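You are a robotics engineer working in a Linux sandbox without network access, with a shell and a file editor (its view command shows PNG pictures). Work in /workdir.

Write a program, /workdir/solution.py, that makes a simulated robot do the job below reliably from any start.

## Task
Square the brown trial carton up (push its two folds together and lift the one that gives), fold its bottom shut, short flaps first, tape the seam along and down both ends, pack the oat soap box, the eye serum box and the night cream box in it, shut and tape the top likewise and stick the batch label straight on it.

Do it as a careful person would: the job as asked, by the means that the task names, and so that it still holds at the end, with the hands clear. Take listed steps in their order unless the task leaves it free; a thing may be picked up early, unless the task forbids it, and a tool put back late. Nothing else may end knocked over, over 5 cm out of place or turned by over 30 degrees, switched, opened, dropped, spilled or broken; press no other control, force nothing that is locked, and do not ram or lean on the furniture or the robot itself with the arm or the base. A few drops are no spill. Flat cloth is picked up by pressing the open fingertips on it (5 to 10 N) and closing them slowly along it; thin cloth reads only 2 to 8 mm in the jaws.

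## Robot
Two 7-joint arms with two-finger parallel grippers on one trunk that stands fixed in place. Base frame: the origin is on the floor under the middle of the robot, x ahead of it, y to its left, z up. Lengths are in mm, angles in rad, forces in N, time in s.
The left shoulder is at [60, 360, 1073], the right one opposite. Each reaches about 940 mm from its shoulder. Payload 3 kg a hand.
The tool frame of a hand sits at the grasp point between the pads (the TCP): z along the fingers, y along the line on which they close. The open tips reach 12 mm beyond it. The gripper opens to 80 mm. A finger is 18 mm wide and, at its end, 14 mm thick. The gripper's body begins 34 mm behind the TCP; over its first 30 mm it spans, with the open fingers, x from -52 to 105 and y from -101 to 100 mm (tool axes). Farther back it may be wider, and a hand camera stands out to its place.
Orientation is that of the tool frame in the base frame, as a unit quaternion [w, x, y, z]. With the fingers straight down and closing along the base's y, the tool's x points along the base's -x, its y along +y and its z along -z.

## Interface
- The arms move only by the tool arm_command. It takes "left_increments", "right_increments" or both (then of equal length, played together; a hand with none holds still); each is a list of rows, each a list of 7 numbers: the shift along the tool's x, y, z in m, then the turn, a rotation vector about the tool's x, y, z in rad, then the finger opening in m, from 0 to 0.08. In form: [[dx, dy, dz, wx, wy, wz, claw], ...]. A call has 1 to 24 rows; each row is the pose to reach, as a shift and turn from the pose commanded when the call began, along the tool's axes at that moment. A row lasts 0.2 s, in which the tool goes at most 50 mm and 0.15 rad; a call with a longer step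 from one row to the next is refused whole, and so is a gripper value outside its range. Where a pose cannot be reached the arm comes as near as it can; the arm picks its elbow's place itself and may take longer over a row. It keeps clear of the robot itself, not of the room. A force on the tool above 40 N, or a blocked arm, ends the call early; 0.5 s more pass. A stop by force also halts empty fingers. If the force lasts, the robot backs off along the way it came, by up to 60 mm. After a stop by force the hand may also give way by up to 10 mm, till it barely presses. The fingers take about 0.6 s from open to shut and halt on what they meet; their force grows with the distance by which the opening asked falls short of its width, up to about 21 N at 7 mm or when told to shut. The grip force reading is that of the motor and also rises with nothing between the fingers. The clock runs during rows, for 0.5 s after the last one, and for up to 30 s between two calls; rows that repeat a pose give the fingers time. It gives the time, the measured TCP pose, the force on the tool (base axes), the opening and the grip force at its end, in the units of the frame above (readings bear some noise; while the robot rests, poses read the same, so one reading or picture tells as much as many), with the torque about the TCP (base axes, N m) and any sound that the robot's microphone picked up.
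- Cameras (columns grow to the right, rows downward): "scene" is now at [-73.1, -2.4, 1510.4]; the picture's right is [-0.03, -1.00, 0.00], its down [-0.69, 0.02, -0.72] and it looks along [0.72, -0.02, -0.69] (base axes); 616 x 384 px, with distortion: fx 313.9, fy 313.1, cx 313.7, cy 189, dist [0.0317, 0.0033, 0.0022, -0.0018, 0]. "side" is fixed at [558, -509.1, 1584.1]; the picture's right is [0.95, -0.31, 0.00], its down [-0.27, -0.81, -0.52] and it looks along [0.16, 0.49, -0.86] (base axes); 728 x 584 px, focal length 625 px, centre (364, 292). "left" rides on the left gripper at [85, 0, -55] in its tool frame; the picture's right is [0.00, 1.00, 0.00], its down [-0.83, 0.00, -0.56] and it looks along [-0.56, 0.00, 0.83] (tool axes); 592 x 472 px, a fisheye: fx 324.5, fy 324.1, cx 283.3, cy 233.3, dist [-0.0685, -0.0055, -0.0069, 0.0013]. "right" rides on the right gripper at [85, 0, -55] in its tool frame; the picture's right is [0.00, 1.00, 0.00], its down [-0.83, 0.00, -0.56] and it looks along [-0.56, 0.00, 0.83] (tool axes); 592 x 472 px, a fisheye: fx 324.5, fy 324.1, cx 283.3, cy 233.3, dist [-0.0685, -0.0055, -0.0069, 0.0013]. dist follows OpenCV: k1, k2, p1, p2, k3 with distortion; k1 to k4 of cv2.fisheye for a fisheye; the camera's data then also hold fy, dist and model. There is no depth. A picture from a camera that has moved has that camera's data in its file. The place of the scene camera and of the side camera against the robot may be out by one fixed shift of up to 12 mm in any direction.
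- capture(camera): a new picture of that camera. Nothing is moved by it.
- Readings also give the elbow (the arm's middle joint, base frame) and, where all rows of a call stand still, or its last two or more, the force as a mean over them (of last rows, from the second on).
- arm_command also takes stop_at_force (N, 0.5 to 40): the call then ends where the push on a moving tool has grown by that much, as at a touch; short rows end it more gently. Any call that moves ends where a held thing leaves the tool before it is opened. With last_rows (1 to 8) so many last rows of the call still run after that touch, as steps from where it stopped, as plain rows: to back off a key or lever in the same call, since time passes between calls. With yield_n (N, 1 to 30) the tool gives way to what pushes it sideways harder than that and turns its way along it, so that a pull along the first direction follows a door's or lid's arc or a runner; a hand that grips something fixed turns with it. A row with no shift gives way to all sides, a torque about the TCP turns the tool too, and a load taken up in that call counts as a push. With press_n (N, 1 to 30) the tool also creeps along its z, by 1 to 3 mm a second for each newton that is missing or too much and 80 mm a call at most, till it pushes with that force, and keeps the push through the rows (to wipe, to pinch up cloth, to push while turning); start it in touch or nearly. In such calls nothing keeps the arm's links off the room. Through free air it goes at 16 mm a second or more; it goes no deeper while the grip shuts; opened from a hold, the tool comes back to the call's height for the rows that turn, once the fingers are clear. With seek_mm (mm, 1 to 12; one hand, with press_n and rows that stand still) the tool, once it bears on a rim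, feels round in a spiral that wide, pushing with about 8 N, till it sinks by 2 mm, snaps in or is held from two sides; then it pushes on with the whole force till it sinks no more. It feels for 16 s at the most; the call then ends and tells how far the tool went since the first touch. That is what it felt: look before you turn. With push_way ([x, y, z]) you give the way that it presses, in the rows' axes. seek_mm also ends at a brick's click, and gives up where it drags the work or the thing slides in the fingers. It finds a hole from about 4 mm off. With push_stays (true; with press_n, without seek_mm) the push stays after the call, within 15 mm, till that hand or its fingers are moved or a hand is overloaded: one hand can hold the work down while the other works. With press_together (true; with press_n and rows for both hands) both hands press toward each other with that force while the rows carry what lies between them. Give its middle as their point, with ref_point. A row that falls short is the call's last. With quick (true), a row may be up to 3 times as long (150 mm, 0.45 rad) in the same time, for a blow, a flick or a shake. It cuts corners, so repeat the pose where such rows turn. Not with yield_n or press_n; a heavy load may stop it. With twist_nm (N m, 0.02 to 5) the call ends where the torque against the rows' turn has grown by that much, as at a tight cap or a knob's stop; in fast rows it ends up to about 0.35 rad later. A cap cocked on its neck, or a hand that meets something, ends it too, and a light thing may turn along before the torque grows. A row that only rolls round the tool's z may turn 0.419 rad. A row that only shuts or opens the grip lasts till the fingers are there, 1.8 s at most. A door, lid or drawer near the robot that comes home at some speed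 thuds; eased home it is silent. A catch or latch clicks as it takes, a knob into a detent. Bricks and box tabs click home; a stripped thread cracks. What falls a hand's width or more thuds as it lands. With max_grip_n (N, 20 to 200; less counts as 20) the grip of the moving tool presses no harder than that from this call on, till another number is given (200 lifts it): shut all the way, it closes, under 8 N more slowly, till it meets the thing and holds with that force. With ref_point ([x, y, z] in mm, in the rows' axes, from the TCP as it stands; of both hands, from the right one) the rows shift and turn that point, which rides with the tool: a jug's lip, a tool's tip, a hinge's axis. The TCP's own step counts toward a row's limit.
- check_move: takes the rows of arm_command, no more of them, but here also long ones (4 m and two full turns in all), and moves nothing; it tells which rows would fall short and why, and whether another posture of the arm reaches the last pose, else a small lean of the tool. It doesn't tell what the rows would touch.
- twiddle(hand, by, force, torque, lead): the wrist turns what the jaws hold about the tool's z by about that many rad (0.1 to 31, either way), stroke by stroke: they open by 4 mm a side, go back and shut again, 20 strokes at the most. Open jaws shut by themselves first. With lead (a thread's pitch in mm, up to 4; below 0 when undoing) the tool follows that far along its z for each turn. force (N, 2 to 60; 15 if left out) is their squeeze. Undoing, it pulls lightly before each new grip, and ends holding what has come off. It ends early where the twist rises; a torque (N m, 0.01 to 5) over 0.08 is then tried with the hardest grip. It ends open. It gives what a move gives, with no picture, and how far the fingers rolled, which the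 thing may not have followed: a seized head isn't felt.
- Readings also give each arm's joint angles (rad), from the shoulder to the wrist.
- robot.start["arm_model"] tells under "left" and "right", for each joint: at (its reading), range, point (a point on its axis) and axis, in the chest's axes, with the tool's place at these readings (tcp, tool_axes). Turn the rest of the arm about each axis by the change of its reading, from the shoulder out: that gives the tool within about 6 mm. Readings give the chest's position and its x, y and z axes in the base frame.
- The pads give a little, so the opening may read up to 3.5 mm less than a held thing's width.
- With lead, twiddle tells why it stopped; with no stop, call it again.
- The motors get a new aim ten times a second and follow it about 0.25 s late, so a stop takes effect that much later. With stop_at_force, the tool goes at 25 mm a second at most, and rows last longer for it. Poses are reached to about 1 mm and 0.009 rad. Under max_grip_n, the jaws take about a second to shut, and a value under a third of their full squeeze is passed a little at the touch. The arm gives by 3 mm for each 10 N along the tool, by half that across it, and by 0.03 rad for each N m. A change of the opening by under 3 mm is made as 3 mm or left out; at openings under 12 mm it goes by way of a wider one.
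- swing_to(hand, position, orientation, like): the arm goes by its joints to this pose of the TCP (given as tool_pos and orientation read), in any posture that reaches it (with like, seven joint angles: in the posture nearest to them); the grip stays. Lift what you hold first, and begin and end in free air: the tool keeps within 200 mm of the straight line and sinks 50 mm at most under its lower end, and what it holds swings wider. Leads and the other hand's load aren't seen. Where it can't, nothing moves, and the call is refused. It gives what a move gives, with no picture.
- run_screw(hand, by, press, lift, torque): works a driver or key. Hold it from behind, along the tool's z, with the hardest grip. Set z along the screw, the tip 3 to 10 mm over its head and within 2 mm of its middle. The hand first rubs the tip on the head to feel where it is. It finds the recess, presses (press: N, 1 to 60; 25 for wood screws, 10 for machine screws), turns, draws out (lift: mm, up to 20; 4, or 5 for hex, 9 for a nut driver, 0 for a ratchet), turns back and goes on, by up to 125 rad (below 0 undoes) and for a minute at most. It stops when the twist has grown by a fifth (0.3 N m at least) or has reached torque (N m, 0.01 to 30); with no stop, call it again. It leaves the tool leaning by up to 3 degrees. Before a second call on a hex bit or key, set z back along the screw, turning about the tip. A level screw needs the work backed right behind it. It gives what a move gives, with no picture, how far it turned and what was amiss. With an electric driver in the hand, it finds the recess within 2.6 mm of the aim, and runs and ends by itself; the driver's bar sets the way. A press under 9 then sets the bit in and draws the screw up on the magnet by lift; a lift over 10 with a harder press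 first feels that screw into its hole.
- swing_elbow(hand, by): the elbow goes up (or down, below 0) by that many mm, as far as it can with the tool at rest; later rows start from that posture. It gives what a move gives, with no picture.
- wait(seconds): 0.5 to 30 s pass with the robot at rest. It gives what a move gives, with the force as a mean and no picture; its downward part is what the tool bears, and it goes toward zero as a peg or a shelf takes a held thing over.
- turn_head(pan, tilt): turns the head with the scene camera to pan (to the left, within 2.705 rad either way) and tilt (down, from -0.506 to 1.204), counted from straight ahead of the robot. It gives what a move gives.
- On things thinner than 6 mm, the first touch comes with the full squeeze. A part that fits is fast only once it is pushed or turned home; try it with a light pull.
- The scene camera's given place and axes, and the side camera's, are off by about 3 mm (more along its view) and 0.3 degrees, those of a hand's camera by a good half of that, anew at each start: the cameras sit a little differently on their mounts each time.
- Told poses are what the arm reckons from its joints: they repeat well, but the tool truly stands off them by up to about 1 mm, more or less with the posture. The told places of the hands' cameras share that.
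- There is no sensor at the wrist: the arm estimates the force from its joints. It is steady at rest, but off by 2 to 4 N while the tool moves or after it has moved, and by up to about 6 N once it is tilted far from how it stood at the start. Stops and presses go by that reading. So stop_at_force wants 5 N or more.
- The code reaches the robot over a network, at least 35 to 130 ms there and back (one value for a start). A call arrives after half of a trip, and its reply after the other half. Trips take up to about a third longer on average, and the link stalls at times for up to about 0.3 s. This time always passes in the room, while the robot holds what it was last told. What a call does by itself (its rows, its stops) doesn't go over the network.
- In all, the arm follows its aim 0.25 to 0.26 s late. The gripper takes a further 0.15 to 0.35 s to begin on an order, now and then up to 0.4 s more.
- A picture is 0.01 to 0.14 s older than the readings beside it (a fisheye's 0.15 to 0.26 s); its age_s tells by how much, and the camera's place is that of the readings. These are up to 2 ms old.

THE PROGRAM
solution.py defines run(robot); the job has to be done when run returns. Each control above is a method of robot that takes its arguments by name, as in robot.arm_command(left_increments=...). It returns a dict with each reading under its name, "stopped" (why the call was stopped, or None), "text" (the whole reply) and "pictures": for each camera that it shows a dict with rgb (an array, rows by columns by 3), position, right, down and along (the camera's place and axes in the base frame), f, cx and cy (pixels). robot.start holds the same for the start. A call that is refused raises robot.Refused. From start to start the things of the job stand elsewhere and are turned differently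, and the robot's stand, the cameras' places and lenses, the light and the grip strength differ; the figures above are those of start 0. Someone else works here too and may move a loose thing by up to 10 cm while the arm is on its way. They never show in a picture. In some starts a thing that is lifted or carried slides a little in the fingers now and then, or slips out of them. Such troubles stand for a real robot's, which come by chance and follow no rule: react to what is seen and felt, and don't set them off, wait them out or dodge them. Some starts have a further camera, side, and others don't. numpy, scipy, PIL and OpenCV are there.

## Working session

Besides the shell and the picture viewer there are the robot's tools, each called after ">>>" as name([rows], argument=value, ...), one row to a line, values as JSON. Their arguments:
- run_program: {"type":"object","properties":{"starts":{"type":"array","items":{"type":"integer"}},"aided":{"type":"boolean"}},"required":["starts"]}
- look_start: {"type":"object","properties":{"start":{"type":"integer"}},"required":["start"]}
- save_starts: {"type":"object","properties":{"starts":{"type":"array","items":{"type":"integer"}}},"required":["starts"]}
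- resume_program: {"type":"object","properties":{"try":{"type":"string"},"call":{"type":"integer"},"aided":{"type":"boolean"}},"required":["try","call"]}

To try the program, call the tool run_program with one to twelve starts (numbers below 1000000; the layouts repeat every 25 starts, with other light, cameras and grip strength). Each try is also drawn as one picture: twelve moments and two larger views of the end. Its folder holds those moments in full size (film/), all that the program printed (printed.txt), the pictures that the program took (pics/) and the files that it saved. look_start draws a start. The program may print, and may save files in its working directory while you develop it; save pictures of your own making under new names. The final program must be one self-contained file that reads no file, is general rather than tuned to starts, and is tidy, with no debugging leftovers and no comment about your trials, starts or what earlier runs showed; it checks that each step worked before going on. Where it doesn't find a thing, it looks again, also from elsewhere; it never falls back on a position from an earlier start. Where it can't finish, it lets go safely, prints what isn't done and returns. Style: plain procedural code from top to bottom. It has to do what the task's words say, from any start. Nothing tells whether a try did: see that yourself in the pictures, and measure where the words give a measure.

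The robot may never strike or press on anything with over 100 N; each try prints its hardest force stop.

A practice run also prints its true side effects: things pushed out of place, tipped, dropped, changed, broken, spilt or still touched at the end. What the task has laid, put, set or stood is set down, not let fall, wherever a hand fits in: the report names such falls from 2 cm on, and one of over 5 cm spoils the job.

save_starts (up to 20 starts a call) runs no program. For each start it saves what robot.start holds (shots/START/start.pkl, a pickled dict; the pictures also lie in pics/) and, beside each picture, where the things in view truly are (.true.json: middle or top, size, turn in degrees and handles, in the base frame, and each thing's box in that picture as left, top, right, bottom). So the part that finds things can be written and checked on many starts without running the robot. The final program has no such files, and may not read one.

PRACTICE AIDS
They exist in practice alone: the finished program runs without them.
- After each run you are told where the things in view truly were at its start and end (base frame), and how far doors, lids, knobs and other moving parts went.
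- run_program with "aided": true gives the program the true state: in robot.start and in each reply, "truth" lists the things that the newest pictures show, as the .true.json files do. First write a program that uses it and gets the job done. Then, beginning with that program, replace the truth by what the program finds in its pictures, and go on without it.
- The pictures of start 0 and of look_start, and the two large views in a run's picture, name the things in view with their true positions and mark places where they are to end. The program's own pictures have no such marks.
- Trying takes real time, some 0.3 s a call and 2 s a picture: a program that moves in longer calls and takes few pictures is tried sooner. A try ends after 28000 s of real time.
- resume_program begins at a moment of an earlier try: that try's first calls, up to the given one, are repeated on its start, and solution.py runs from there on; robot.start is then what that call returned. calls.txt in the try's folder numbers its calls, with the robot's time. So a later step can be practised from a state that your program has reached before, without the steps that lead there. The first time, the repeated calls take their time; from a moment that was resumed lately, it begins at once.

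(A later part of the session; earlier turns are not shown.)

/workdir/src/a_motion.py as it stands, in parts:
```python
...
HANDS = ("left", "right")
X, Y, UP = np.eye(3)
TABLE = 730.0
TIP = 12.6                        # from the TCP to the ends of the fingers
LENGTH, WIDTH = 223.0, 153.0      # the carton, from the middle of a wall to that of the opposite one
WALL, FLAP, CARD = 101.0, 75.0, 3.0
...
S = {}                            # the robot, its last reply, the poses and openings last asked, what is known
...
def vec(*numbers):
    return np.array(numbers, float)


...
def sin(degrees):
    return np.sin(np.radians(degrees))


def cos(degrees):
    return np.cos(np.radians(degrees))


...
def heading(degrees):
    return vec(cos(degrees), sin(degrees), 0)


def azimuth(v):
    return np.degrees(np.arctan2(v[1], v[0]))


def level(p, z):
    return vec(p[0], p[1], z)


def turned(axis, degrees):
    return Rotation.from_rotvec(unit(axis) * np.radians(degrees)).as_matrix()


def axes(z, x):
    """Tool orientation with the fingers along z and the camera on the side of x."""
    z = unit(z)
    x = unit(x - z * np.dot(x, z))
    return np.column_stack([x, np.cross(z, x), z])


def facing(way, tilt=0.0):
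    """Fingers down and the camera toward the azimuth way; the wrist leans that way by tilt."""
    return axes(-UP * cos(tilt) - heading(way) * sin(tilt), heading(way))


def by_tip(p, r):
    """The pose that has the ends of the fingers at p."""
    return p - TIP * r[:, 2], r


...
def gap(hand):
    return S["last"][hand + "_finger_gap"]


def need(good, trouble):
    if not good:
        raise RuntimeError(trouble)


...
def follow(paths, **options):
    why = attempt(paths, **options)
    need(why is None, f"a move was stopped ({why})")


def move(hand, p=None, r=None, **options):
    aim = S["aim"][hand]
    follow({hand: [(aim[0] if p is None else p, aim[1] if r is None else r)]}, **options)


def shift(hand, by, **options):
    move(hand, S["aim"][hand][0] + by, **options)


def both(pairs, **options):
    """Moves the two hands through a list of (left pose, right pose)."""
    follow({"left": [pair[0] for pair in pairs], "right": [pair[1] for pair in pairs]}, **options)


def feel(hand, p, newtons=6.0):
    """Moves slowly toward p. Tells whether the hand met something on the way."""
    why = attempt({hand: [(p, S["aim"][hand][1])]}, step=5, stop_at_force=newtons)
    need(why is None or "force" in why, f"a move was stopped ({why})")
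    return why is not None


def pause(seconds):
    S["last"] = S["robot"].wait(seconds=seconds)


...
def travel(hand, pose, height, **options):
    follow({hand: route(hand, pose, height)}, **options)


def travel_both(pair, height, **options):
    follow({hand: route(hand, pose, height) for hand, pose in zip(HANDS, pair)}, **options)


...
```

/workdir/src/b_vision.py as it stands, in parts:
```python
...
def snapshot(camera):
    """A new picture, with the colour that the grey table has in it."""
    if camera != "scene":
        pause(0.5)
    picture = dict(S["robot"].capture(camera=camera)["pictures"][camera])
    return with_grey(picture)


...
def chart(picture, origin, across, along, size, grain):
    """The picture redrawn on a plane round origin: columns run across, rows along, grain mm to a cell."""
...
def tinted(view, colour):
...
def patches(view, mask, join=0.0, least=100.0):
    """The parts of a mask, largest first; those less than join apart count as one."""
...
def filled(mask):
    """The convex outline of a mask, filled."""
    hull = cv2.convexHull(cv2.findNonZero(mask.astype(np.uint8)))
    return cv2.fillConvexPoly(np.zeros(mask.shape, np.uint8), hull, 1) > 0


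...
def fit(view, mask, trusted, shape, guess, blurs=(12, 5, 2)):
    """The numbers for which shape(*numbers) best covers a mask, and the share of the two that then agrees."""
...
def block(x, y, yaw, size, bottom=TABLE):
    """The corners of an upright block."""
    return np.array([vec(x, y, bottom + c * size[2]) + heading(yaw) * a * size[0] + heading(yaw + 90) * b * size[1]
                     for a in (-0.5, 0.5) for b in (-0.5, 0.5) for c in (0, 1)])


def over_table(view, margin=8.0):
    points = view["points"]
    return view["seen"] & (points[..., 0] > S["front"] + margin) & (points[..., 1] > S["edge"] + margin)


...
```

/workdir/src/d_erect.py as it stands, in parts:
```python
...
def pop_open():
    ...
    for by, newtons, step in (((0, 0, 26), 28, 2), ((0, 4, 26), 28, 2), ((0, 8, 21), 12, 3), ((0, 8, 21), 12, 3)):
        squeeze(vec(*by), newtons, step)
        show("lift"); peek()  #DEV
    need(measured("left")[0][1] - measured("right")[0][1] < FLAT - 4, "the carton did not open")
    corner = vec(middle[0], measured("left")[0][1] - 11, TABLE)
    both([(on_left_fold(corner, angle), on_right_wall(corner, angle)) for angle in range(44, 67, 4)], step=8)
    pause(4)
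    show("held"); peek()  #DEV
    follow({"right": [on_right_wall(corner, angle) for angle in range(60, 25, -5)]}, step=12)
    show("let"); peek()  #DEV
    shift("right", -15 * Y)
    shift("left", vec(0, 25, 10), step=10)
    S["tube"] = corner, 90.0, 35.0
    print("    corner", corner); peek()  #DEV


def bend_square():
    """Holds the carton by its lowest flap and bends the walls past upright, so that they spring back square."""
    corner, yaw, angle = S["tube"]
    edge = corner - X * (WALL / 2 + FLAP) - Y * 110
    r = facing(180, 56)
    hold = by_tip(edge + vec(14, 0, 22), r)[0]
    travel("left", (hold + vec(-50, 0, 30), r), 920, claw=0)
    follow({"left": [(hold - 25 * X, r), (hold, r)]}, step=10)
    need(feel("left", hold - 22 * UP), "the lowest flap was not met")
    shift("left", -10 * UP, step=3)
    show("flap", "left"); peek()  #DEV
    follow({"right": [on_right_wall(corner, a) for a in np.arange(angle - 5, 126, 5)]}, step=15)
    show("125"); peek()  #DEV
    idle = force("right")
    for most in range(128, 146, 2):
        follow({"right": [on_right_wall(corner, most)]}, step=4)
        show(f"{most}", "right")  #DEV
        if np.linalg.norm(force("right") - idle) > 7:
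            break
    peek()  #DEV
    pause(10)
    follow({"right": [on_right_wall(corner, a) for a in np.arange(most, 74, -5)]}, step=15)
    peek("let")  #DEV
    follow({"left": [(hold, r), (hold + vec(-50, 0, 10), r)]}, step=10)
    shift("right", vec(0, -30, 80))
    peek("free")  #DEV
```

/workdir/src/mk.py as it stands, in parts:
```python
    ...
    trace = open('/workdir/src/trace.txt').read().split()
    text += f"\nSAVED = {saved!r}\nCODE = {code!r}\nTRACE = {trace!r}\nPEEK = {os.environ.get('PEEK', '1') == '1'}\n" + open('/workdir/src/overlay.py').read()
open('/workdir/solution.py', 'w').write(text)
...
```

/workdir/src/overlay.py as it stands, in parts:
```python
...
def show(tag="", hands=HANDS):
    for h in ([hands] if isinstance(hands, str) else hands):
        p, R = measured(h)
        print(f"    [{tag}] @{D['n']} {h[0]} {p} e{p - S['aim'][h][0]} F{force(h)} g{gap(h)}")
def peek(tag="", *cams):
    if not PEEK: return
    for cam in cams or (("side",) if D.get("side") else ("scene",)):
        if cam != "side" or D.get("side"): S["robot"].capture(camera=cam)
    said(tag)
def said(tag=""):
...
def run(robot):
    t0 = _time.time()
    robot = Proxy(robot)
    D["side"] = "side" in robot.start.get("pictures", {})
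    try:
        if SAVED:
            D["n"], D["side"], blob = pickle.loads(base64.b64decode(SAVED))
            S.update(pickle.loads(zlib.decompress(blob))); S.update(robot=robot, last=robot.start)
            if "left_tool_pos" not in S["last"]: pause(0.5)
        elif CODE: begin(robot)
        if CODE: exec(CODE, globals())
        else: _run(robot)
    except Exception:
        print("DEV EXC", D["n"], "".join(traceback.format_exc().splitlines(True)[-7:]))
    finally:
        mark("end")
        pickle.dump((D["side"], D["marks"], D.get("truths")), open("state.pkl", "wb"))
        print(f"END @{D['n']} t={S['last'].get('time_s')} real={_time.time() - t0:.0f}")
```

>>> run_program(starts=[20], aided=true)

```text
start 20: the program ran to its end; ended at 201 s after 113 calls; force stops 0; side effects: none; picture: runs/041_start20/film.png
truly, at the start (base frame, mm): brown trial carton middle [655.0, 301.0, 732.0], turned -81.0 degrees; oat soap box middle [682.0, -10.0, 745.0], turned -157.0 degrees; brown trial carton inside top [611.0, 294.0, 808.0], turned -81.0 degrees; eye serum box middle [864.0, -2.0, 747.0], turned -134.0 degrees; night cream box middle [713.0, -260.0, 750.0], turned -39.0 degrees; batch label middle [652.0, 507.0, 805.0], turned -88.0 degrees; brown trial carton left bottom flap middle [565.0, 323.0, 738.0], turned to 0.0 degrees (shut 90.0, open 0.0); brown trial carton front bottom flap middle [567.0, 288.0, 732.0], turned to 0.0 degrees (shut 90.0, open 0.0); brown trial carton left wall middle [649.0, 336.0, 738.0], turned to 2.0 degrees (shut 90.0, open 0.0); label feeder middle [678.0, 508.0, 767.0], turned -88.0 degrees; brown trial carton left top flap middle [733.0, 348.0, 738.0], turned to 0.0 degrees (shut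 90.0, open 0.0); brown trial carton back bottom flap middle [589.0, 139.0, 741.0], turned to 0.0 degrees (shut 90.0, open 0.0); brown trial carton front top flap middle [742.0, 314.0, 732.0], turned to 0.0 degrees (shut 90.0, open 0.0); brown trial carton back wall middle [677.0, 153.0, 741.0], turned to 178.0 degrees (shut 90.0, open 0.0); brown trial carton back top flap middle [765.0, 166.0, 741.0], turned to 0.0 degrees (shut 90.0, open 0.0)
truly, at the end (base frame, mm): brown trial carton middle [704.0, 39.0, 732.0], turned -89.0 degrees; oat soap box middle [694.0, -304.0, 745.0], turned -180.0 degrees; brown trial carton inside top [659.0, 38.0, 809.0], turned -89.0 degrees; eye serum box middle [905.0, -302.0, 747.0], turned -179.0 degrees; night cream box middle [608.0, -303.0, 750.0], turned -90.0 degrees; batch label middle [652.0, 507.0, 805.0], turned -88.0 degrees; brown trial carton right wall middle [705.0, -70.0, 809.0], turned to 92.3 degrees (shut 90.0, open 0.0); brown trial carton right bottom flap middle [620.0, -71.0, 809.0], turned to -0.0 degrees (shut 90.0, open 0.0); brown trial carton right top flap middle [790.0, -69.0, 809.0], turned to -0.0 degrees (shut 90.0, open 0.0); brown trial carton back wall middle [704.0, 45.0, 885.0], turned to 87.7 degrees (shut 90.0, open 0.0); brown trial carton back bottom flap middle [615.0, 44.0, 885.0], turned to 0.0 degrees (shut 90.0, open 0.0); brown trial carton back top flap middle [793.0, 46.0, 885.0], turned to 0.0 degrees (shut 90.0, open 0.0); brown trial carton front bottom flap middle [615.0, 37.0, 732.0], turned to -0.0 degrees (shut 90.0, open 0.0); brown trial carton front top flap middle [793.0, 40.0, 732.0], turned to 0.0 degrees (shut 90.0, open 0.0); brown trial carton left bottom flap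 middle [617.0, 152.0, 809.0], turned to 0.0 degrees (shut 90.0, open 0.0); brown trial carton left wall middle [702.0, 153.0, 809.0], turned to 92.3 degrees (shut 90.0, open 0.0)
truly, parts that move: brown trial carton left bottom flap turns from 90 (shut) to 0 (open) degrees: 0 at the start, 0 to 0 on the way, 0 at the end; brown trial carton front bottom flap turns from 90 (shut) to 0 (open) degrees: 0 at the start, 0 to 0 on the way, -0 at the end; brown trial carton left wall turns from 90 (shut) to 0 (open) degrees: 2 at the start, 2 to 135 on the way, 92.3 at the end; brown trial carton left top flap turns from 90 (shut) to 0 (open) degrees: 0 at the start, 0 to 0 on the way, 0 at the end; brown trial carton back bottom flap turns from 90 (shut) to 0 (open) degrees: 0 at the start, 0 to 0 on the way, 0 at the end; brown trial carton front top flap turns from 90 (shut) to 0 (open) degrees: 0 at the start, 0 to 0 on the way, 0 at the end; brown trial carton back wall turns from 90 (shut) to 0 (open) degrees: 178 at the start, 45 to 178 on the way, 87.7 at the end; brown trial carton back top flap turns from 90 (shut) to 0 (open) degrees: 0 at the start, 0 to 0 on the way, 0 at the end
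-0.   0.4 -0.1] F[1.  0.6 0. ] g43.9
    [let] @88 r [ 703.6 -211.6  808.8] e[-0.6  4.7 -1.3] F[ 1.3 -0.6 -0.6] g44.4
    T  @89 bb=0 bt=0 bw=145 fb=0 ft=0 lb=0 lt=0 lw=35 rb=-0 rt=-0 rw=35 | mid [703. -28. 778.] az 90.0 | inside [659.0, 32.0, 812.0] y-90 tNone
    corner [704.2 148.2 730. ]
    T  @92 bb=0 bt=0 bw=154 fb=0 ft=0 lb=0 lt=0 lw=26 rb=-0 rt=-0 rw=26 | mid [703.5 -33.5 766.5] az 89.7 | inside [659.0, 34.0, 808.0] y-90 tNone
> bend_square @92 t=159
    [flap] @97 l [582.7  36.3 747.1] e[ 0.4 -1.9  9.2] F[ 1.7 -0.5 22. ] g0.0
    T  @98 bb=0 bt=0 bw=155 fb=-0 ft=0 lb=0 lw=25 rb=-0 rt=-0 rw=25 | mid [703.5 -34.  766. ] az 89.7 | C [704.0, 34.0, 732.0] y-90 t0 | inside [659.0, 34.0, 808.0] y-90 tNone
    [125] @99 l [582.7  36.6 747.1] e[ 0.4 -1.6  9.2] F[ 1.2 -0.1 22.3] g0.0
    [125] @99 r [703.5  -9.5 850.3] e[-0.7  0.2  0.4] F[ 0.4 -0.9  1.5] g44.4
    T  @100 bb=0 bt=0 bw=53 fb=-0 ft=0 lb=0 lw=127 rb=-0 rt=-0 rw=127 | mid [703.   82.5 794. ] az 90.5 | C [703.0, 38.0, 732.0] y-89 t0 | inside [659.0, 37.0, 808.0] y-89 tNone
    [128] @101 r [703.3  -4.5 845.7] e[-0.9 -0.2  0.3] F[ 2.  -2.   2.8] g44.4
    [130] @102 r [703.8  -0.9 842. ] e[-0.4 -0.1 -0.2] F[-0.3 -1.2  2.7] g44.4
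    [132] @103 r [703.6   2.8 839.3] e[-0.6  0.2  0.4] F[ 3.1 -3.5  1.2] g44.4
    [134] @104 r [703.5   5.2 836.9] e[-0.7 -0.7  1.5] F[ 2.7 -2.6  3.1] g44.4
    [136] @105 r [703.7   5.4 836.6] e[-0.5 -3.7  4.7] F[-2.5 -8.5 10.9] g44.4
    T  @106 bb=0 bt=0 bw=45 fb=-0 ft=0 lb=0 lw=135 rb=-0 rt=-0 rw=135 | mid [703.   91.  786.5] az 90.5 | C [704.0, 38.0, 732.0] y-89 t0 | inside [659.0, 37.0, 808.0] y-89 tNone
    T let @109 bb=0 bt=0 bw=88 fb=-0 ft=0 lb=0 lw=92 rb=-0 rt=-0 rw=92 | mid [703.5  41.5 809. ] az 90.8 | C [704.0, 39.0, 732.0] y-89 t0 | inside [659.0, 38.0, 808.0] y-89 tNone
    T free @112 bb=0 bt=0 bw=88 fb=-0 ft=0 lb=0 lw=92 rb=-0 rt=-0 rw=92 | mid [703.5  41.5 809. ] az 90.8 | C [704.0, 39.0, 732.0] y-89 t0 | inside [659.0, 38.0, 809.0] y-89 tNone
   !! 113 ['left hand out of reach, approached as far as the arm can: row 14 (row 14: the arm would meet the other arm; short by 7.0 mm and 0.105 rad)']
DEV EXC 113     ~~~~~~^^^^^^^^^^^^^^^^^^^^^^^^^^^^^^^^^^^^^^^^^^^^^^
  File "solution.py", line 200, in follow
    need(why is None, f"a move was stopped ({why})")
    ~~~~^^^^^^^^^^^^^^^^^^^^^^^^^^^^^^^^^^^^^^^^^^^^
  File "solution.py", line 145, in need
    raise RuntimeError(trouble)
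RuntimeError: a move was stopped (out of reach)

END @113 t=201.4 real=300
```

```bash
cd /workdir; head -48 runs/041_start20/printed.txt | cut -c1-190
```

```text
> survey @0 t=0
   table 556.0 -365.0
> park_boxes @3 t=5
    box oat soap box (array([679.8, -10.9]), 23, 52.0) true ([682.0, -10.0, 745.0], -157.0, 0)
    box eye serum box (array([864. ,  -4.5]), 44, 34.0) true ([864.0, -2.0, 747.0], -134.0, 0)
    box night cream box (array([ 711.8, -260.7]), 51, 52.0) true ([713.0, -260.0, 750.0], -39.0, 0)
    box night cream box (array([ 713.6, -261.8]), 140, 52.0) true ([713.0, -260.0, 750.0], -39.0, 0)
    park night cream box [ 713.6 -261.8  761. ] lean [  0.   0. -57.] -> [ 607. -303.  730.]
    box night cream box (array([ 606.4, -303.7]), 180, 52.0) true ([608.0, -303.0, 750.0], -90.0, 0)
    box oat soap box (array([681.6, -11. ]), 23, 52.0) true ([682.0, -10.0, 745.0], -157.0, 0)
    park oat soap box [681.6 -11.  751. ] lean [  0.   0. -57.] -> [ 693. -303.  730.]
    box oat soap box (array([ 692.8, -304.3]), 180, 52.0) true ([694.0, -304.0, 745.0], -180.0, 0)
    box eye serum box (array([865.,  -4.]), 47, 34.0) true ([864.0, -2.0, 747.0], -134.0, 0)
    park eye serum box [847.8 -22.2 758. ] lean [ 23.3  17.1 -49.1] -> [ 903. -303.  730.]
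    box eye serum box None true ([905.0, -302.0, 747.0], -179.0, 0)
    box eye serum box (array([ 903.3, -303.4]), 181, 34.0) true ([905.0, -302.0, 747.0], -179.0, 0)
> fetch_carton @55 t=92
    flat (array([669.3, 226.3, 730. ]), np.float64(99.13604034851727))
    T  @60 bb=0 bt=0 bw=178 fb=-0 ft=-0 lb=0 lt=0 lw=2 rw=2 | mid [666. 227. 736.] az 98.4 | C [655.0, 301.0, 732.0] y-82 t0 | inside [611.0, 295.0, 809.0] y-82 tNone
    flat (array([704.2, -34.2, 730. ]), np.float64(90.68333215758344))
    T  @68 bb=0 bt=0 bw=178 fb=0 ft=0 lb=0 lt=0 lw=2 rt=-0 rw=2 | mid [702.  -33.5 736. ] az 90.5 | C [701.0, 42.0, 732.0] y-90 t0 | inside [657.0, 41.0, 808.0] y-90 tNone
> pop_open @68 t=117
    [table] @72 l [703.4 174.9 742.2] e[0. 0. 0.] F[ 0.8  0.1 -0.2] g43.9
    [table] @72 r [ 704.3 -244.5  742.6] e[-0.1 -0.3  0.1] F[1.2 1.2 0.6] g44.4
    [in] @73 l [704.2 156.2 742.5] e[ 0.8  2.3 -0.2] F[0.2 4.7 2. ] g43.9
    [in] @73 r [ 704.4 -231.3  745.2] e[ 0.  -2.1  0.2] F[ 0.6 -4.8 -1.3] g44.4
    [pressed] @75 l [705.7 167.4 742.4] e[ 2.3 13.5 -0.3] F[ 0.1 25.4  2.3] g43.9
    [pressed] @75 r [ 705.4 -219.2  744.8] e[0. 0. 0.] F[  1.8 -26.6   0.8] g44.4
    T  @76 bb=0 bt=0 bw=178 fb=0 ft=0 lb=0 lt=0 lw=2 rt=-0 rw=2 | mid [704. -26. 736.] az 90.0 | C [704.0, 49.0, 732.0] y-90 t0 | inside [660.0, 49.0, 808.0] y-90 tNone
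    [lift] @77 l [705.8 168.8 742.5] e[ 2.4 14.9 -0.2] F[ 0.2 27.7  2.9] g43.9
    [lift] @77 r [ 705.5 -215.4  770.8] e[0. 0. 0.] F[  0.1 -25.8   0.3] g44.2
    T  @78 bt=0 bw=168 fb=0 ft=0 lb=0 lt=0 lw=12 rb=-0 rt=-0 rw=12 | mid [704.  -23.5 749. ] az 90.0 | C [704.0, 50.0, 732.0] y-90 t0 | inside [660.0, 50.0, 808.0] y-90 tNone
    [lift] @79 l [705.8 168.9 742.4] e[ 2.4 15.  -0.3] F[ 0.3 27.7  2.3] g43.9
    [lift] @79 r [ 706.3 -206.8  800.4] e[0. 0. 0.] F[  0.8 -25.2   5.6] g44.2
    T  @80 bt=0 bw=156 fb=0 ft=0 lb=0 lt=0 lw=24 rb=-0 rt=-0 rw=24 | mid [704. -19. 764.] az 90.0 | C [704.0, 50.0, 732.0] y-90 t0 | inside [660.0, 50.0, 808.0] y-90 tNone
    [lift] @81 l [704.6 160.9 742.4] e[ 1.2  7.  -0.3] F[ 0.8 13.1  0.2] g43.9
    [lift] @81 r [ 705.3 -206.2  819.5] e[0. 0. 0.] F[  1.6 -11.6   0.3] g44.2
    T  @82 bt=0 bw=148 fb=0 ft=0 lb=0 lt=0 lw=32 rb=-0 rt=-0 rw=32 | mid [703.5 -23.  773.5] az 89.7 | C [704.0, 41.0, 732.0] y-90 t0 | inside [659.0, 41.0, 808.0] y-90 tNone
    [lift] @83 l [704.5 159.2 742.2] e[ 1.1  5.3 -0.5] F[ 0.9 10.6 -0.2] g43.9
    [lift] @83 r [ 705.  -193.2  840.5] e[0. 0. 0.] F[ 2.1 -7.1  2.3] g44.2
    T  @84 bt=0 bw=138 fb=0 ft=0 lb=0 lt=0 lw=42 rb=-0 rt=-0 rw=42 | mid [703.5 -16.5 784.5] az 89.7 | C [704.0, 39.0, 732.0] y-90 t0 | inside [659.0, 39.0, 809.0] y-90 tNone
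    [held] @86 l [704.2 158.1 746.3] e[-0.   0.9 -0.4] F[ 0.7  2.4 -0.5] g43.9
    [held] @86 r [ 703.9 -146.9  863.5] e[-0.3  4.  -0.4] F[ 1.1 -2.1  0.5] g44.4
    T  @87 bb=0 bt=0 bw=111 fb=0 ft=0 lb=0 lt=0 lw=69 rb=-0 rt=-0 rw=69 | mid [703.5   5.5 807.5] az 89.7 | inside [659.0, 32.0, 813.0] y-90 tNone
    [let] @88 l [704.2 157.6 746.6] e[-0.   0.4 -0.1] F[1.  0.6 0. ] g43.9
    [let] @88 r [ 703.6 -211.6  808.8] e[-0.6  4.7 -1.3] F[ 1.3 -0.6 -0.6] g44.4
    T  @89 bb=0 bt=0 bw=145 fb=0 ft=0 lb=0 lt=0 lw=35 rb=-0 rt=-0 rw=35 | mid [703. -28. 778.] az 90.0 | inside [659.0, 32.0, 812.0] y-90 tNone
    corner [704.2 148.2 730. ]
```

View /workdir/runs/041_start20/film.png

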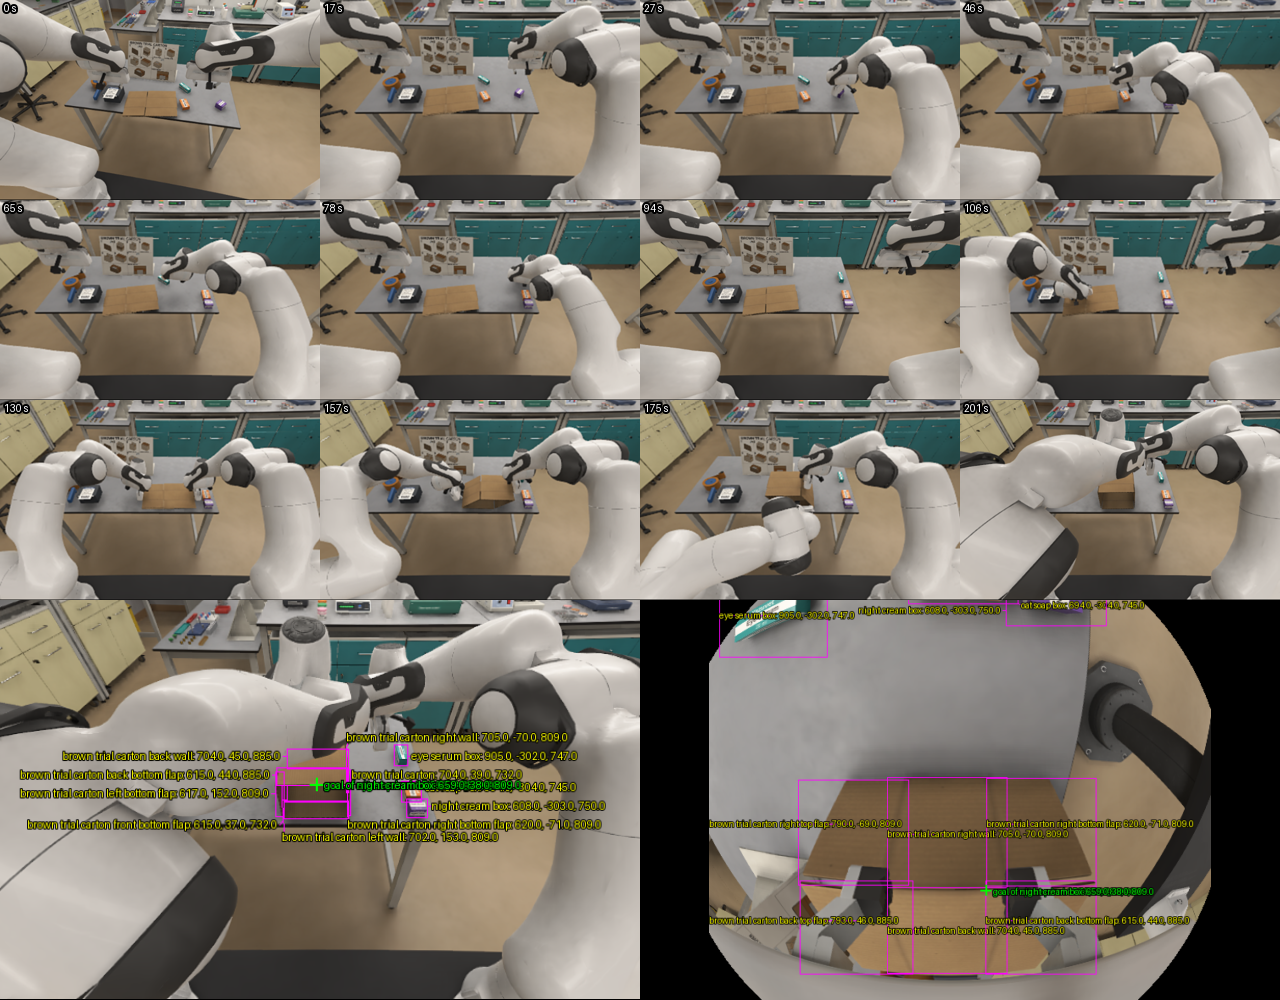

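```bash
cd /workdir/runs; for r in 028 031 034 036 038; do echo "=== $r"; awk '/^def run\(/{p=1} p' ${r}_*/solution.py | grep -v '^SAVED'; done; grep -v "^\[" 028_*/printed.txt | cut -c1-120 | head; cut -c1-130 030_*/printed.txt | head -16; cut -c1-130 032_*/printed.txt | head -14
```

```text
=== 028
def run(robot):
    begin(robot)
    S["claw"].update(left=0, right=0)
    c, s = tube(); C = c * [1, 1, 0]; m = np.cross(UP, s); H = 907.5; h = 903.5
    mid = unit(s + m)
    both([pair(C, mid, 130, H + 110, 0, 10), pair(C, s, 132, H + 100, -12, 25)]); show("in"); print(joints("left"), joints("right"))
    both([pair(C, s, 130, h + 50, -12, 25)], step=15)
    arc = lambda r, b, z0, r0: (r0 + 9 - r * np.sin(np.radians(b)), z0 + 2 + r * np.cos(np.radians(b)))
    both([pair(C, s, *arc(50, b, h, 112), -12, 25) for b in np.linspace(0, 90, 9)], step=10); show("90"); capture("side"); ang()
    both([pair(C, s, 62, h - 15, -12, 25), pair(C, s, 66, h - 35, -12, 25)], step=10); show("135"); capture("side"); ang(); pause(4)
    both([pair(C, s, 70, H + 110, -12, 25)]); capture("side"); ang("rel")
    both([pair(C, mid, 150, H + 110, 0, 10), pair(C, m, 150, H + 100, 25, -12)]); capture("side"); capture("scene"); ang()
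    both([pair(C, m, 155, H + 25, 25, -12)], step=15); show("out")
    both([pair(C, m, 62, H + 35, 25, -12)], step=10); show("in"); capture("side"); ang()
    both([pair(C, m, 56, H + 12, 25, -12)], step=10); show("down"); capture("side"); ang(); pause(3)
    both([pair(C, m, 100, H + 130, 25, -12)]); capture("side"); ang("rel"); capture("scene")
=== 031
def run(robot):
    begin(robot)
    S["claw"].update(left=0, right=0)
    c, s = tube(); C = c * [1, 1, 0]; m = np.cross(UP, s); H = 907.5; h = 903.5
    at = lambda a, b, z: C + s * a + m * b + UP * z
    mid = unit(s + m)
    both([pair(C, s, 70, H + 100, -8, 8), pair(C, mid, 130, H + 100, 0, 0), pair(C, m, 150, H + 90, 10, -12)])
    both([pair(C, m, 152, H + 32, 10, -12)], step=15); show("out")
    both([pair(C, m, 100, H + 45, 15, 0), pair(C, m, 58, H + 42, 25, 5)], step=10); show("in"); capture("side"); ang()
    both([pair(C, m, 48, H + 25, 30, 8), pair(C, m, 46, H + 6, 30, 8)], step=8); show("down"); capture("side"); ang(); pause(3)
    both([pair(C, m, 50, H + 70, 30, 8), pair(C, m, 100, H + 130, 25, -5)]); capture("side"); ang("rel")
    move("left", [650, 420, 1080], down(0))
    c, s = tube(); C = c * [1, 1, 0]; m = np.cross(UP, s)
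    hold = lambda z: tip(at(-80, 0, H + z), facing(-s, 0))
    follow({"right": [hold(130), hold(60)]}, claws={"right": 40})
    follow({"right": [hold(-2)]}, step=8); show("hold", ["right"]); capture("side"); ang()
    g, yaw = gunpose(); print(g, yaw)
    u, v = rotz(yaw) @ vec(1, 0, 0), rotz(yaw) @ vec(0, 1, 0)
    p = g - 47 * u - 18 * v
    move("left", [p[0], p[1], 950], down(yaw), claw=50); move("left", [p[0], p[1], 775], step=15); grip("left", 0)
    shift("left", v * 40, step=6); grip("left", 40); move("left", [*(p + v * 40)[:2], 742.6], step=5); grip("left", 0); show("gun", ["left"])
    shift("left", [0, 0, 200], step=20); gunpose(); tru("gun"); show()
=== 034
def run(robot):
    begin(robot)
    S["claw"].update(right=70)
    C = vec(722, -8, 0); s = rotz(46) @ vec(1, 0, 0); m = np.cross(UP, s); H = 907.5
    c, s = tube(); C = c * [1, 1, 0]; m = np.cross(UP, s); print(C, s)
    at = lambda a, b, z: C + s * a + m * b + UP * z
    for k in range(2):
        shift("right", [0, 0, -4.5]); show("hold", ["right"]); capture("side"); ang()
    g, yaw = vec(764, 469, 759), 10
    u, v = rotz(yaw) @ vec(1, 0, 0), rotz(yaw) @ vec(0, 1, 0)
    p = g - 47 * u - 18 * v
    move("left", [p[0], p[1], 950], down(yaw), claw=50); move("left", [p[0], p[1], 775], step=15); grip("left", 0)
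    shift("left", v * 68, step=6); grip("left", 40); move("left", [*(p + v * 68)[:2], 742.6], step=5); grip("left", 0); show("gun", ["left"])
    shift("left", [0, 0, 250], step=20); show()
    P, R = gun_at(at(60, 120, H + 120), s, 45)
    print(move("left", [650, 400, 1150])); print(move("left", P, R)); show()
    follow({"left": [gun_at(at(20, 0, H + 60), s, 45)]}, step=20); show(); capture("side"); capture("right"); capture("left"); capture("scene")
    print(follow({"left": [gun_at(at(20, 0, H + 25), s, 45)]}, step=10))
    print(follow({"left": [gun_at(at(20, 0, H + 5), s, 45)]}, stop_at_force=6)); show("touch"); print(roller() - C)
    z = roller()[2] - 3
    for a in (22, 50, 80, 105):
        follow({"left": [gun_at(at(a, 0, z), s, 45)]}, step=8); show(a, ["left"]); print(roller() - C)
        capture("side"); ang()
    capture("left"); capture("right")
=== 036
def run(robot):
    begin(robot)
    S["claw"].update(right=70, left=0)
    C = vec(722.5, -9, 0); s = rotz(46) @ vec(1, 0, 0); m = np.cross(UP, s); H = 907.5
    at = lambda a, b, z: C + s * a + m * b + UP * z
    shift("left", m * 60 + UP * 60, step=15); show(); capture("side"); capture("scene")
    shift("left", m * 100 + UP * 60, step=15); show(); capture("side"); capture("scene")
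    gun_down(); show()
    shift("right", [0, 0, 60], step=15); capture("side"); ang()
    move("left", [800, 330, 1000], down(-90) ); pause(); capture("left")
    peek("left", at(260, 100, 1020), at(112, 0, 880), -UP)
=== 038
def run(robot):
    begin(robot)
    S["claw"].update(right=70, left=0)
    C = vec(722.5, -9, 0); s = rotz(46) @ vec(1, 0, 0); m = np.cross(UP, s); H = 907.5
    at = lambda a, b, z: C + s * a + m * b + UP * z
    loc = lambda p: vec((p - C) @ s, (p - C) @ m, p[2])
    S["aim"]["left"] = gun_at(at(20, 0, H + 60), s, 45)
    E, T = 112.5, 908.5
    def go(a, z, g, tag="", **o):
        why = follow({"left": [gun_at(at(a, 0, z), s, g)]}, step=o.pop("step", 6), **o); f = force("left")
        print(tag, g, loc(roller()), "F", vec(f @ s, f @ m, f[2]), "gap", gap("left"), "R", force("right"), why)
    go(20, T + 30, 45); go(20, T + 9, 45); go(E, T + 9, 50)
    for t, g in ((30, 55), (60, 60), (90, 65)):
        go(E + 9 * np.sin(np.radians(t)), T + 9 * np.cos(np.radians(t)), g, t)
    for d in (15, 30, 50):
        go(E + 9, T - d, 65, d)
    capture("side"); ang()
    for g in (55, 50, 45, 40, 35, 30):
        go(E + 11, T - 50, g, "cut")
    go(E + 25, T - 50, 30, "off"); go(E + 45, T - 40, 30, "off")
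    shift("left", m * 60 + UP * 60, step=15); shift("left", m * 100 + UP * 60, step=15)
    gun_down()
    move("left", [800, 330, 1000], down(-90))
    peek("left", at(260, 100, 1020), at(112, 0, 880), -UP)
     bb=-39 bw=92 fb=-43 ft=1 lb=89 lt=0 lw=88 rb=88 rt=-0 rw=88 | C [661.0, 46.0, 856.0] y-134 t90 | inside [716.0, -7.
     bb=-55 bw=92 fb=-66 ft=-0 lb=130 lt=0 lw=88 rb=123 rt=-0 rw=88 | C [662.0, 44.0, 856.0] y-134 t90 | inside [716.0, 
    rel bb=-39 bw=92 fb=-43 ft=0 lb=76 lt=0 lw=88 rb=72 rt=-0 rw=88 | C [662.0, 46.0, 856.0] y-134 t90 | inside [717.0, 
     bb=-39 bt=1 bw=92 fb=-43 ft=0 lb=76 lw=88 rb=72 rt=-0 rw=88 | C [662.0, 46.0, 856.0] y-134 t90 | inside [717.0, -7.
     bb=10 bt=1 bw=90 fb=8 ft=-1 lb=76 lt=0 lw=90 rb=72 rw=90 | C [667.0, 39.0, 856.0] y-137 t87 | inside [717.0, -15.0,
     bb=10 bt=1 bw=90 fb=8 ft=2 lb=76 lt=0 lw=90 rb=72 rw=90 | C [667.0, 40.0, 856.0] y-138 t89 | inside [718.0, -17.0, 
    rel bb=-2 bt=1 bw=90 fb=-5 ft=1 lb=76 lt=0 lw=90 rb=72 rw=90 | C [664.0, 42.0, 856.0] y-137 t90 | inside [717.0, -15
[80] 335.1 l [768.5  42.8 887.9] e[-2.1 -4.2  3.9] F[-6.4 -3.7  7.1] g0.0
[80] 335.1 r [660.2 -65.8 888.3] e[1.3 1.7 4.3] F[3.4 2.5 5.8] g0.0
     bb=-54 bt=2 bw=90 fb=-55 lb=133 lt=0 lw=90 rb=145 rt=-0 rw=90 | C [664.0, 47.0, 856.0] y-134 t90 | inside [719.0, -7.0, 901.0
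    rel bb=-39 bw=91 fb=-43 ft=1 lb=79 lt=0 lw=89 rb=83 rt=-0 rw=89 | C [662.0, 46.0, 856.0] y-134 t90 | inside [718.0, -7.0, 901.
[86] 343.8 l [772.   46.6 887.3] e[-2.8 -4.7  3.3] F[-8.7 -3.5  6.1] g0.0
[86] 343.8 r [656.5 -69.7 886.9] e[1.8 2.1 2.9] F[5.8 1.6 4.4] g0.0
     bb=-54 bt=1 bw=88 fb=-58 lb=135 lt=0 lw=92 rb=160 rt=-0 rw=92 | C [665.0, 46.0, 856.0] y-134 t90 | inside [720.0, -7.0, 901.0
    rel bb=-39 bw=90 fb=-43 ft=0 lb=81 lt=0 lw=90 rb=94 rt=-0 rw=90 | C [667.0, 48.0, 856.0] y-134 t90 | inside [723.0, -5.0, 901.
[92] 352.4 l [776.3  50.9 887.6] e[-2.7 -4.7  3.6] F[-5.7 -6.4  5.6] g0.0
[92] 352.4 r [652.7 -71.6 887.3] e[2.1 4.5 3.3] F[7.8 7.8 3.8] g0.0
     bb=-49 bw=90 fb=-60 ft=0 lb=140 lt=0 lw=90 rb=169 rt=-0 rw=90 | C [670.0, 48.0, 856.0] y-135 t90 | inside [724.0, -6.0, 901.0
    rel bb=-39 bw=90 fb=-43 ft=0 lb=83 lt=0 lw=90 rb=100 rt=-0 rw=90 | C [671.0, 50.0, 856.0] y-134 t90 | inside [726.0, -4.0, 901
[97] 361.3 l [780.1  55.6 887.7] e[-2.4 -3.6  3.7] F[-5.9 -3.6  7.6] g0.0
[97] 361.3 r [648.9 -75.6 886.9] e[1.8 4.1 2.9] F[6.2 7.  2.7] g0.0
     bb=-46 bw=90 fb=-62 ft=0 lb=157 lt=0 lw=90 rb=169 rt=-0 rw=90 | C [667.0, 43.0, 856.0] y-135 t90 | inside [722.0, -11.0, 901.
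    rel bb=-39 bw=90 fb=-43 ft=0 lb=92 lt=0 lw=90 rb=102 rt=-0 rw=90 | C [667.0, 45.0, 856.0] y-134 t90 | inside [722.0, -8.0, 901
[out] 369.3 l [614.6  95.9 951.9] e[ 0.2  0.2 -0. ] F[ 0.9 -0.3  0.2] g0.0
[out] 369.3 r [ 829.8 -112.4  951.9] e[ 0.2  0.3 -0. ] F[-0.9 -1.3  0.4] g0.0
[in] 371.8 l [678.7  33.5 963.4] e[-0.1  0.1  1.5] F[-3.5  2.6  2.1] g0.0
[in] 371.8 r [765.9 -50.6 963.3] e[ 0.7 -0.2  1.4] F[ 3.1 -2.6  4.3] g0.0
     bb=32 bt=1 bw=92 fb=32 ft=1 lb=92 lt=0 lw=88 rb=102 rt=-0 rw=88 | C [668.0, 46.0, 856.0] y-134 t90
[down] 373.9 l [689.   23.6 927.8] e[ 1.9 -1.7  7. ] F[ 2.5 -3.4 11.5] g0.0
[down] 373.9 r [755.1 -38.7 927.9] e[-1.8  3.6  7.1] F[-8.6 -1.8 14. ] g0.0
     bb=79 bt=1 bw=92 fb=78 ft=1 lb=92 lt=0 lw=88 rb=102 rt=-0 rw=88 | C [668.0, 46.0, 856.0] y-134 t90
    rel bb=44 bt=1 bw=92 fb=42 ft=1 lb=92 lt=0 lw=88 rb=102 rt=-0 rw=88 | C [668.0, 46.0, 856.0] y-134 t90
[hold] 387.5 r [668.5 -65.8 927.7] e[1.3 1.  7.6] F[ 0.   1.2 11.2] g68.9
     bb=80 bt=1 bw=92 fb=81 ft=1 lb=92 lw=88 rb=102 rt=-0 rw=88 | C [668.0, 46.0, 856.0] y-134 t90 | inside [724.0, -7.0, 901.0] y
Traceback (most recent call last):
```

```bash
cd /workdir/src
python3 - <<'E'
p='/workdir/src/overlay.py'; t=open(p).read()
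t=t.replace('''    t0 = _time.time()
''','''    t0 = _time.time()
    out = _sys.stdout; _sys.stdout = open("log.txt", "w", buffering=1)
''')
t=t.replace('''real={_time.time() - t0:.0f}")''','''real={_time.time() - t0:.0f}")
        _sys.stdout.close(); _sys.stdout = out
        print("".join(l[:200] for l in open("log.txt").readlines()[-2:]))''')
open(p,'w').write(t)

p='/workdir/src/b_vision.py'; t=open(p).read()
t+='''

def look_over(hand, p, height):
    """A picture from a camera that is straight above p, at a height."""
    r = facing(0, -21)
    travel(hand, (level(p, height) - r @ vec(85, 0, -55), r), height - 150)
    return snapshot(hand)


def fit_carton(picture, corners, guess):
    """Fits the outline of corners(x, y, ...) to that of the carton against the bare table. None if it does not fit."""
    view = chart(picture, vec(720, guess[1], TABLE), X, Y, (180, 380), 1.6)
    trusted = over_table(view, 14) & (view["points"][..., 0] < 872) & (view["points"][..., 1] > S["edge"] + 115)
    found = patches(view, tinted(view, "brown") & trusted, 8, 8000)
    if not found:
        return None
    numbers, share = fit(view, filled(found[0]), trusted, lambda *values: [corners(*values)], guess, (24, 10, 4, 2))
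    print("    fit", numbers, round(share, 3)); said()  #DEV
    return numbers if share > 0.96 else None


def lying_tube(x, y, yaw, angle):
    """The corners of the open carton on its side, its end walls at an angle to the table."""
    lean = (WIDTH * cos(angle) / 2) * heading(yaw)
    bottom = block(x, y, yaw, (LENGTH + CARD, WALL + 2 * FLAP, 0))
    return np.vstack([bottom + lean, bottom - lean + UP * (WIDTH * sin(angle) + CARD)])
'''
open(p,'w').write(t)

p='/workdir/src/d_erect.py'; t=open(p).read()
t=t.replace('''range(60, 25, -5)]}, step=12)''','''range(60, 15, -5)]}, step=12)''')
t=t.replace('''corner, 90.0, 35.0''','''corner, 90.0, 25.0''').replace('''-10 * UP, step=3''','''-7 * UP, step=3''')
t+='''

# ---------------------------------------------------------------- turning and placing the carton

def clasping(pinch, yaw, roll, half):
    """The poses in which the open fingertips of the two hands are on the end walls."""
    axis = heading(yaw)
    down = turned(axis, roll) @ -UP
    slant = 14 * min(1.0, 1.42 * cos(roll))
    return [by_tip(pinch + side * axis * (half + 9 * sin(slant)),
                   axes(down * sin(slant) - side * axis * cos(slant), -down)) for side in (1, -1)]


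def span():
    """Half the distance between the fingertips of the two hands."""
    left, right = [p + TIP * r[:, 2] for p, r in map(measured, HANDS)]
    return np.linalg.norm(left - right) / 2


def tumble(middle, yaw, offset, roll, goal):
    """Takes the carton by its end walls and gives it a quarter turn, its top going away from the robot.

    middle and goal are the middle of its walls before and after; the hands take it at an offset from there.
    """
    pinch, end = middle + turned(UP, yaw - 90) @ offset, goal + turned(Y, 90) @ offset
    travel_both(clasping(pinch + 50 * UP, yaw, roll, 150), 1060, claw=50)
    both([clasping(pinch, yaw, roll, 135)], step=15)
    both([clasping(pinch, yaw, roll, 109.5)], step=5)
    half = span() - 9 * abs(S["aim"]["left"][1][:, 2] @ turned(heading(yaw), roll) @ UP)
    show(f"clasp {half:.1f}")  #DEV
    need(111 < half < 116, "the carton is not between the hands")
    half -= 3.6
    both([clasping(pinch + 20 * UP, yaw, roll, half)], step=8)
    both([clasping(pinch + (end - pinch) * t + UP * (20 + 55 * sin(180 * t)), yaw + (90 - yaw) * t, roll + 90 * t, half)
          for t in np.linspace(0.1, 1, 10)], step=12, turn=0.08)
    show("turned"); peek()  #DEV
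    both([clasping(end, 90, roll + 90, half)], step=5)
    show("down")  #DEV
    both([clasping(end, 90, roll + 90, 135)], step=8)
    both([clasping(end + 60 * UP, 90, roll + 90, 150), clasping(level(end, 1060), 90, 0, 200)])


def slide_by_flap(goal, yaw, top):
    """Takes the carton by its upright near flap and slides it to a place and azimuth."""
    def on_flap(middle, way, z):
        return level(middle + heading(way + 90) * WIDTH / 2, z), facing(way + 180)
    middle, way = S["carton"]
    travel("right", on_flap(middle, way, top + 30), top + 80, claw=44)
    need(not feel("right", on_flap(middle, way, top - 7)[0]), "the flap was not where it seemed")
    move("right", claw=0)
    show("flap", "right")  #DEV
    need(gap("right") > 0.7, "the flap was missed")
    follow({"right": [on_flap(middle + (goal - middle) * t, way + (yaw - way) * t, top - 6.5)
                      for t in np.linspace(0.1, 1, 10)]}, step=10, turn=0.06)
    move("right", claw=44)
    shift("right", 50 * UP, step=20)
    S["carton"] = goal, yaw


# ---------------------------------------------------------------- the flaps

def facing_tips(turn, out, z, tilts=(0, 0)):
    """Poses with the two hands' fingertips opposite each other, out from the carton's middle.

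    With turn 0 they are on the line of the seam, with turn 90 across it.
    """
    middle, yaw = S["carton"]
    return [by_tip(level(middle + heading(way) * out, z), facing(way, tilt))
            for way, tilt in zip((yaw + turn, yaw + turn + 180), tilts)]


def spread_long_flaps(hinge):
    tilts = 25, -8
    travel_both(facing_tips(90, 100, hinge + 110, tilts), hinge + 140, claw=0)
    both([facing_tips(90, 58, hinge + 100, tilts), facing_tips(90, 58, hinge + 55, tilts)], step=15)
    both([facing_tips(90, 66 + 55 * sin(bend), hinge + 2 + 55 * cos(bend), tilts) for bend in range(0, 81, 10)], step=10)
    pause(2)
    both([facing_tips(90, 110, hinge + 110, tilts)])
    peek("spread")  #DEV


def fold_short_flaps(hinge):
    """Bends the short flaps far into the carton, so that they spring back level."""
    low = hinge - 4
    both([facing_tips(45, 130, hinge + 110, (0, 10)), facing_tips(0, 132, hinge + 100, (-12, 12))])
    both([facing_tips(0, 130, low + 50, (-12, 12))], step=15)
    both([facing_tips(0, 121 - 50 * sin(bend), low + 2 + 50 * cos(bend), (-12 * cos(bend), 12 * cos(bend)))
          for bend in range(0, 91, 10)], step=10)
    both([facing_tips(0, out, low - deep) for out, deep in ((64, 15), (68, 32), (87, 32))], step=8)
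    pause(3)
    show("deep"); peek()  #DEV
    both([facing_tips(0, 64, low - 25), facing_tips(0, 64, low + 40), facing_tips(0, 70, hinge + 100)], step=15)
    peek("shorts")  #DEV


def fold_long_flaps(hinge):
    both([facing_tips(45, 130, hinge + 100), facing_tips(90, 150, hinge + 90, (-10, -10))])
    both([facing_tips(90, 152, hinge + 32, (-10, -10))], step=15)
    both([facing_tips(90, 100, hinge + 45), facing_tips(90, 58, hinge + 42, (10, 10))], step=10)
    both([facing_tips(90, 48, hinge + 25, (12, 12)), facing_tips(90, 46, hinge + 1, (12, 12))], step=8)
    pause(3)
    show("long"); peek()  #DEV
    both([facing_tips(90, 50, hinge + 70, (12, 12)), facing_tips(90, 100, hinge + 130, (10, -5))])
    peek("longs")  #DEV
'''
open(p,'w').write(t)
E
echo "survey park_boxes fetch_carton pop_open bend_square tumble slide_by_flap spread_long_flaps fold_short_flaps fold_long_flaps" > trace.txt
./mk.py dev 'bend_square()
c=S["tube"][0]+vec(0,-110,0)
rest("right")
def tube(pic): return fit_carton(pic, lying_tube, (c[0],c[1],90,90))
n=tube(look_down("left",c+vec(-115,0,0),1100)); tube(look_down("left",c+vec(-85,0,0),1200))
if n is None: n=vec(703.5,41.5,90.8,92)
tumble(vec(n[0],n[1],808.5), n[2], vec(-20,0,40), -35, vec(705,n[1],855.5)); peek()
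rest("left")
def standing(x,y,yaw): return block(x,y,yaw,(226,156,252))
n=fit_carton(look_over("right",vec(705,n[1],0),1300), standing, (705,n[1],90))
S["carton"]=vec(n[0],n[1],TABLE),n[2]
slide_by_flap(vec(705,-20,TABLE),45,982.5)
n=fit_carton(look_over("right",vec(705,-20,0),1300), standing, (705,-20,45))
S["carton"]=vec(n[0],n[1],TABLE),n[2]
spread_long_flaps(907.5); fold_short_flaps(907.5); fold_long_flaps(907.5)
' 041 bend_square
```

```text
resume 041_start20 call 92
```

>>> resume_program(try="041_start20", call=92, aided=true)

```text
start 20: the program ran to its end; ended at 174 s after 7 calls; force stops 1, the hardest at 40 N; side effects: tc carton right is still touched; tc carton front bottom is still touched; picture: runs/042_start20/film.png
truly, at the start (base frame, mm): brown trial carton middle [655.0, 301.0, 732.0], turned -81.0 degrees; oat soap box middle [682.0, -10.0, 745.0], turned -157.0 degrees; brown trial carton inside top [611.0, 294.0, 808.0], turned -81.0 degrees; eye serum box middle [864.0, -2.0, 747.0], turned -134.0 degrees; night cream box middle [713.0, -260.0, 750.0], turned -39.0 degrees; batch label middle [652.0, 507.0, 805.0], turned -88.0 degrees; brown trial carton left bottom flap middle [565.0, 323.0, 738.0], turned to 0.0 degrees (shut 90.0, open 0.0); brown trial carton front bottom flap middle [567.0, 288.0, 732.0], turned to 0.0 degrees (shut 90.0, open 0.0); brown trial carton left wall middle [649.0, 336.0, 738.0], turned to 2.0 degrees (shut 90.0, open 0.0); label feeder middle [678.0, 508.0, 767.0], turned -88.0 degrees; brown trial carton left top flap middle [733.0, 348.0, 738.0], turned to 0.0 degrees (shut 90.0, open 0.0); brown trial carton back bottom flap middle [589.0, 139.0, 741.0], turned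 to 0.0 degrees (shut 90.0, open 0.0); brown trial carton front top flap middle [742.0, 314.0, 732.0], turned to 0.0 degrees (shut 90.0, open 0.0); brown trial carton back wall middle [677.0, 153.0, 741.0], turned to 178.0 degrees (shut 90.0, open 0.0); brown trial carton back top flap middle [765.0, 166.0, 741.0], turned to 0.0 degrees (shut 90.0, open 0.0)
truly, at the end (base frame, mm): brown trial carton middle [702.0, 45.0, 732.0], turned -89.0 degrees; oat soap box middle [694.0, -304.0, 745.0], turned -180.0 degrees; brown trial carton inside top [658.0, 44.0, 809.0], turned -89.0 degrees; eye serum box middle [905.0, -302.0, 747.0], turned -179.0 degrees; night cream box middle [608.0, -303.0, 750.0], turned -90.0 degrees; batch label middle [652.0, 507.0, 805.0], turned -88.0 degrees; brown trial carton front bottom flap middle [614.0, 43.0, 732.0], turned to 0.1 degrees (shut 90.0, open 0.0); brown trial carton right wall middle [704.0, -40.0, 805.0], turned to 110.5 degrees (shut 90.0, open 0.0); brown trial carton right bottom flap middle [619.0, -42.0, 804.0], turned to -0.0 degrees (shut 90.0, open 0.0); brown trial carton right top flap middle [789.0, -38.0, 805.0], turned to -0.0 degrees (shut 90.0, open 0.0); brown trial carton back wall middle [701.0, 98.0, 876.0], turned to 69.5 degrees (shut 90.0, open 0.0); brown trial carton back bottom flap middle [612.0, 96.0, 876.0], turned to 0.0 degrees (shut 90.0, open 0.0); brown trial carton back top flap middle [790.0, 100.0, 876.0], turned to 0.0 degrees (shut 90.0, open 0.0); brown trial carton left bottom flap middle [614.0, 181.0, 803.0], turned to 0.0 degrees (shut 90.0, open 0.0); brown trial carton front top flap middle [791.0, 47.0, 732.0], turned to 0.0 degrees (shut 90.0, open 0.0); brown trial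 carton left wall middle [699.0, 183.0, 803.0], turned to 110.5 degrees (shut 90.0, open 0.0)
truly, parts that move: brown trial carton left bottom flap turns from 90 (shut) to 0 (open) degrees: 0 at the start, 0 to 0 on the way, 0 at the end; brown trial carton front bottom flap turns from 90 (shut) to 0 (open) degrees: 0 at the start, 0 to 0.1 on the way, 0.1 at the end; brown trial carton left wall turns from 90 (shut) to 0 (open) degrees: 2 at the start, 2 to 110.6 on the way, 110.5 at the end; brown trial carton left top flap turns from 90 (shut) to 0 (open) degrees: 0 at the start, 0 to 0 on the way, 0 at the end; brown trial carton back bottom flap turns from 90 (shut) to 0 (open) degrees: 0 at the start, 0 to 0 on the way, 0 at the end; brown trial carton front top flap turns from 90 (shut) to 0 (open) degrees: 0 at the start, 0 to 0 on the way, 0 at the end; brown trial carton back wall turns from 90 (shut) to 0 (open) degrees: 178 at the start, 69.4 to 178 on the way, 69.5 at the end; brown trial carton back top flap turns from 90 (shut) to 0 (open) degrees: 0 at the start, 0 to 0 on the way, 0 at the end

END @99 t=174.4 real=16
```

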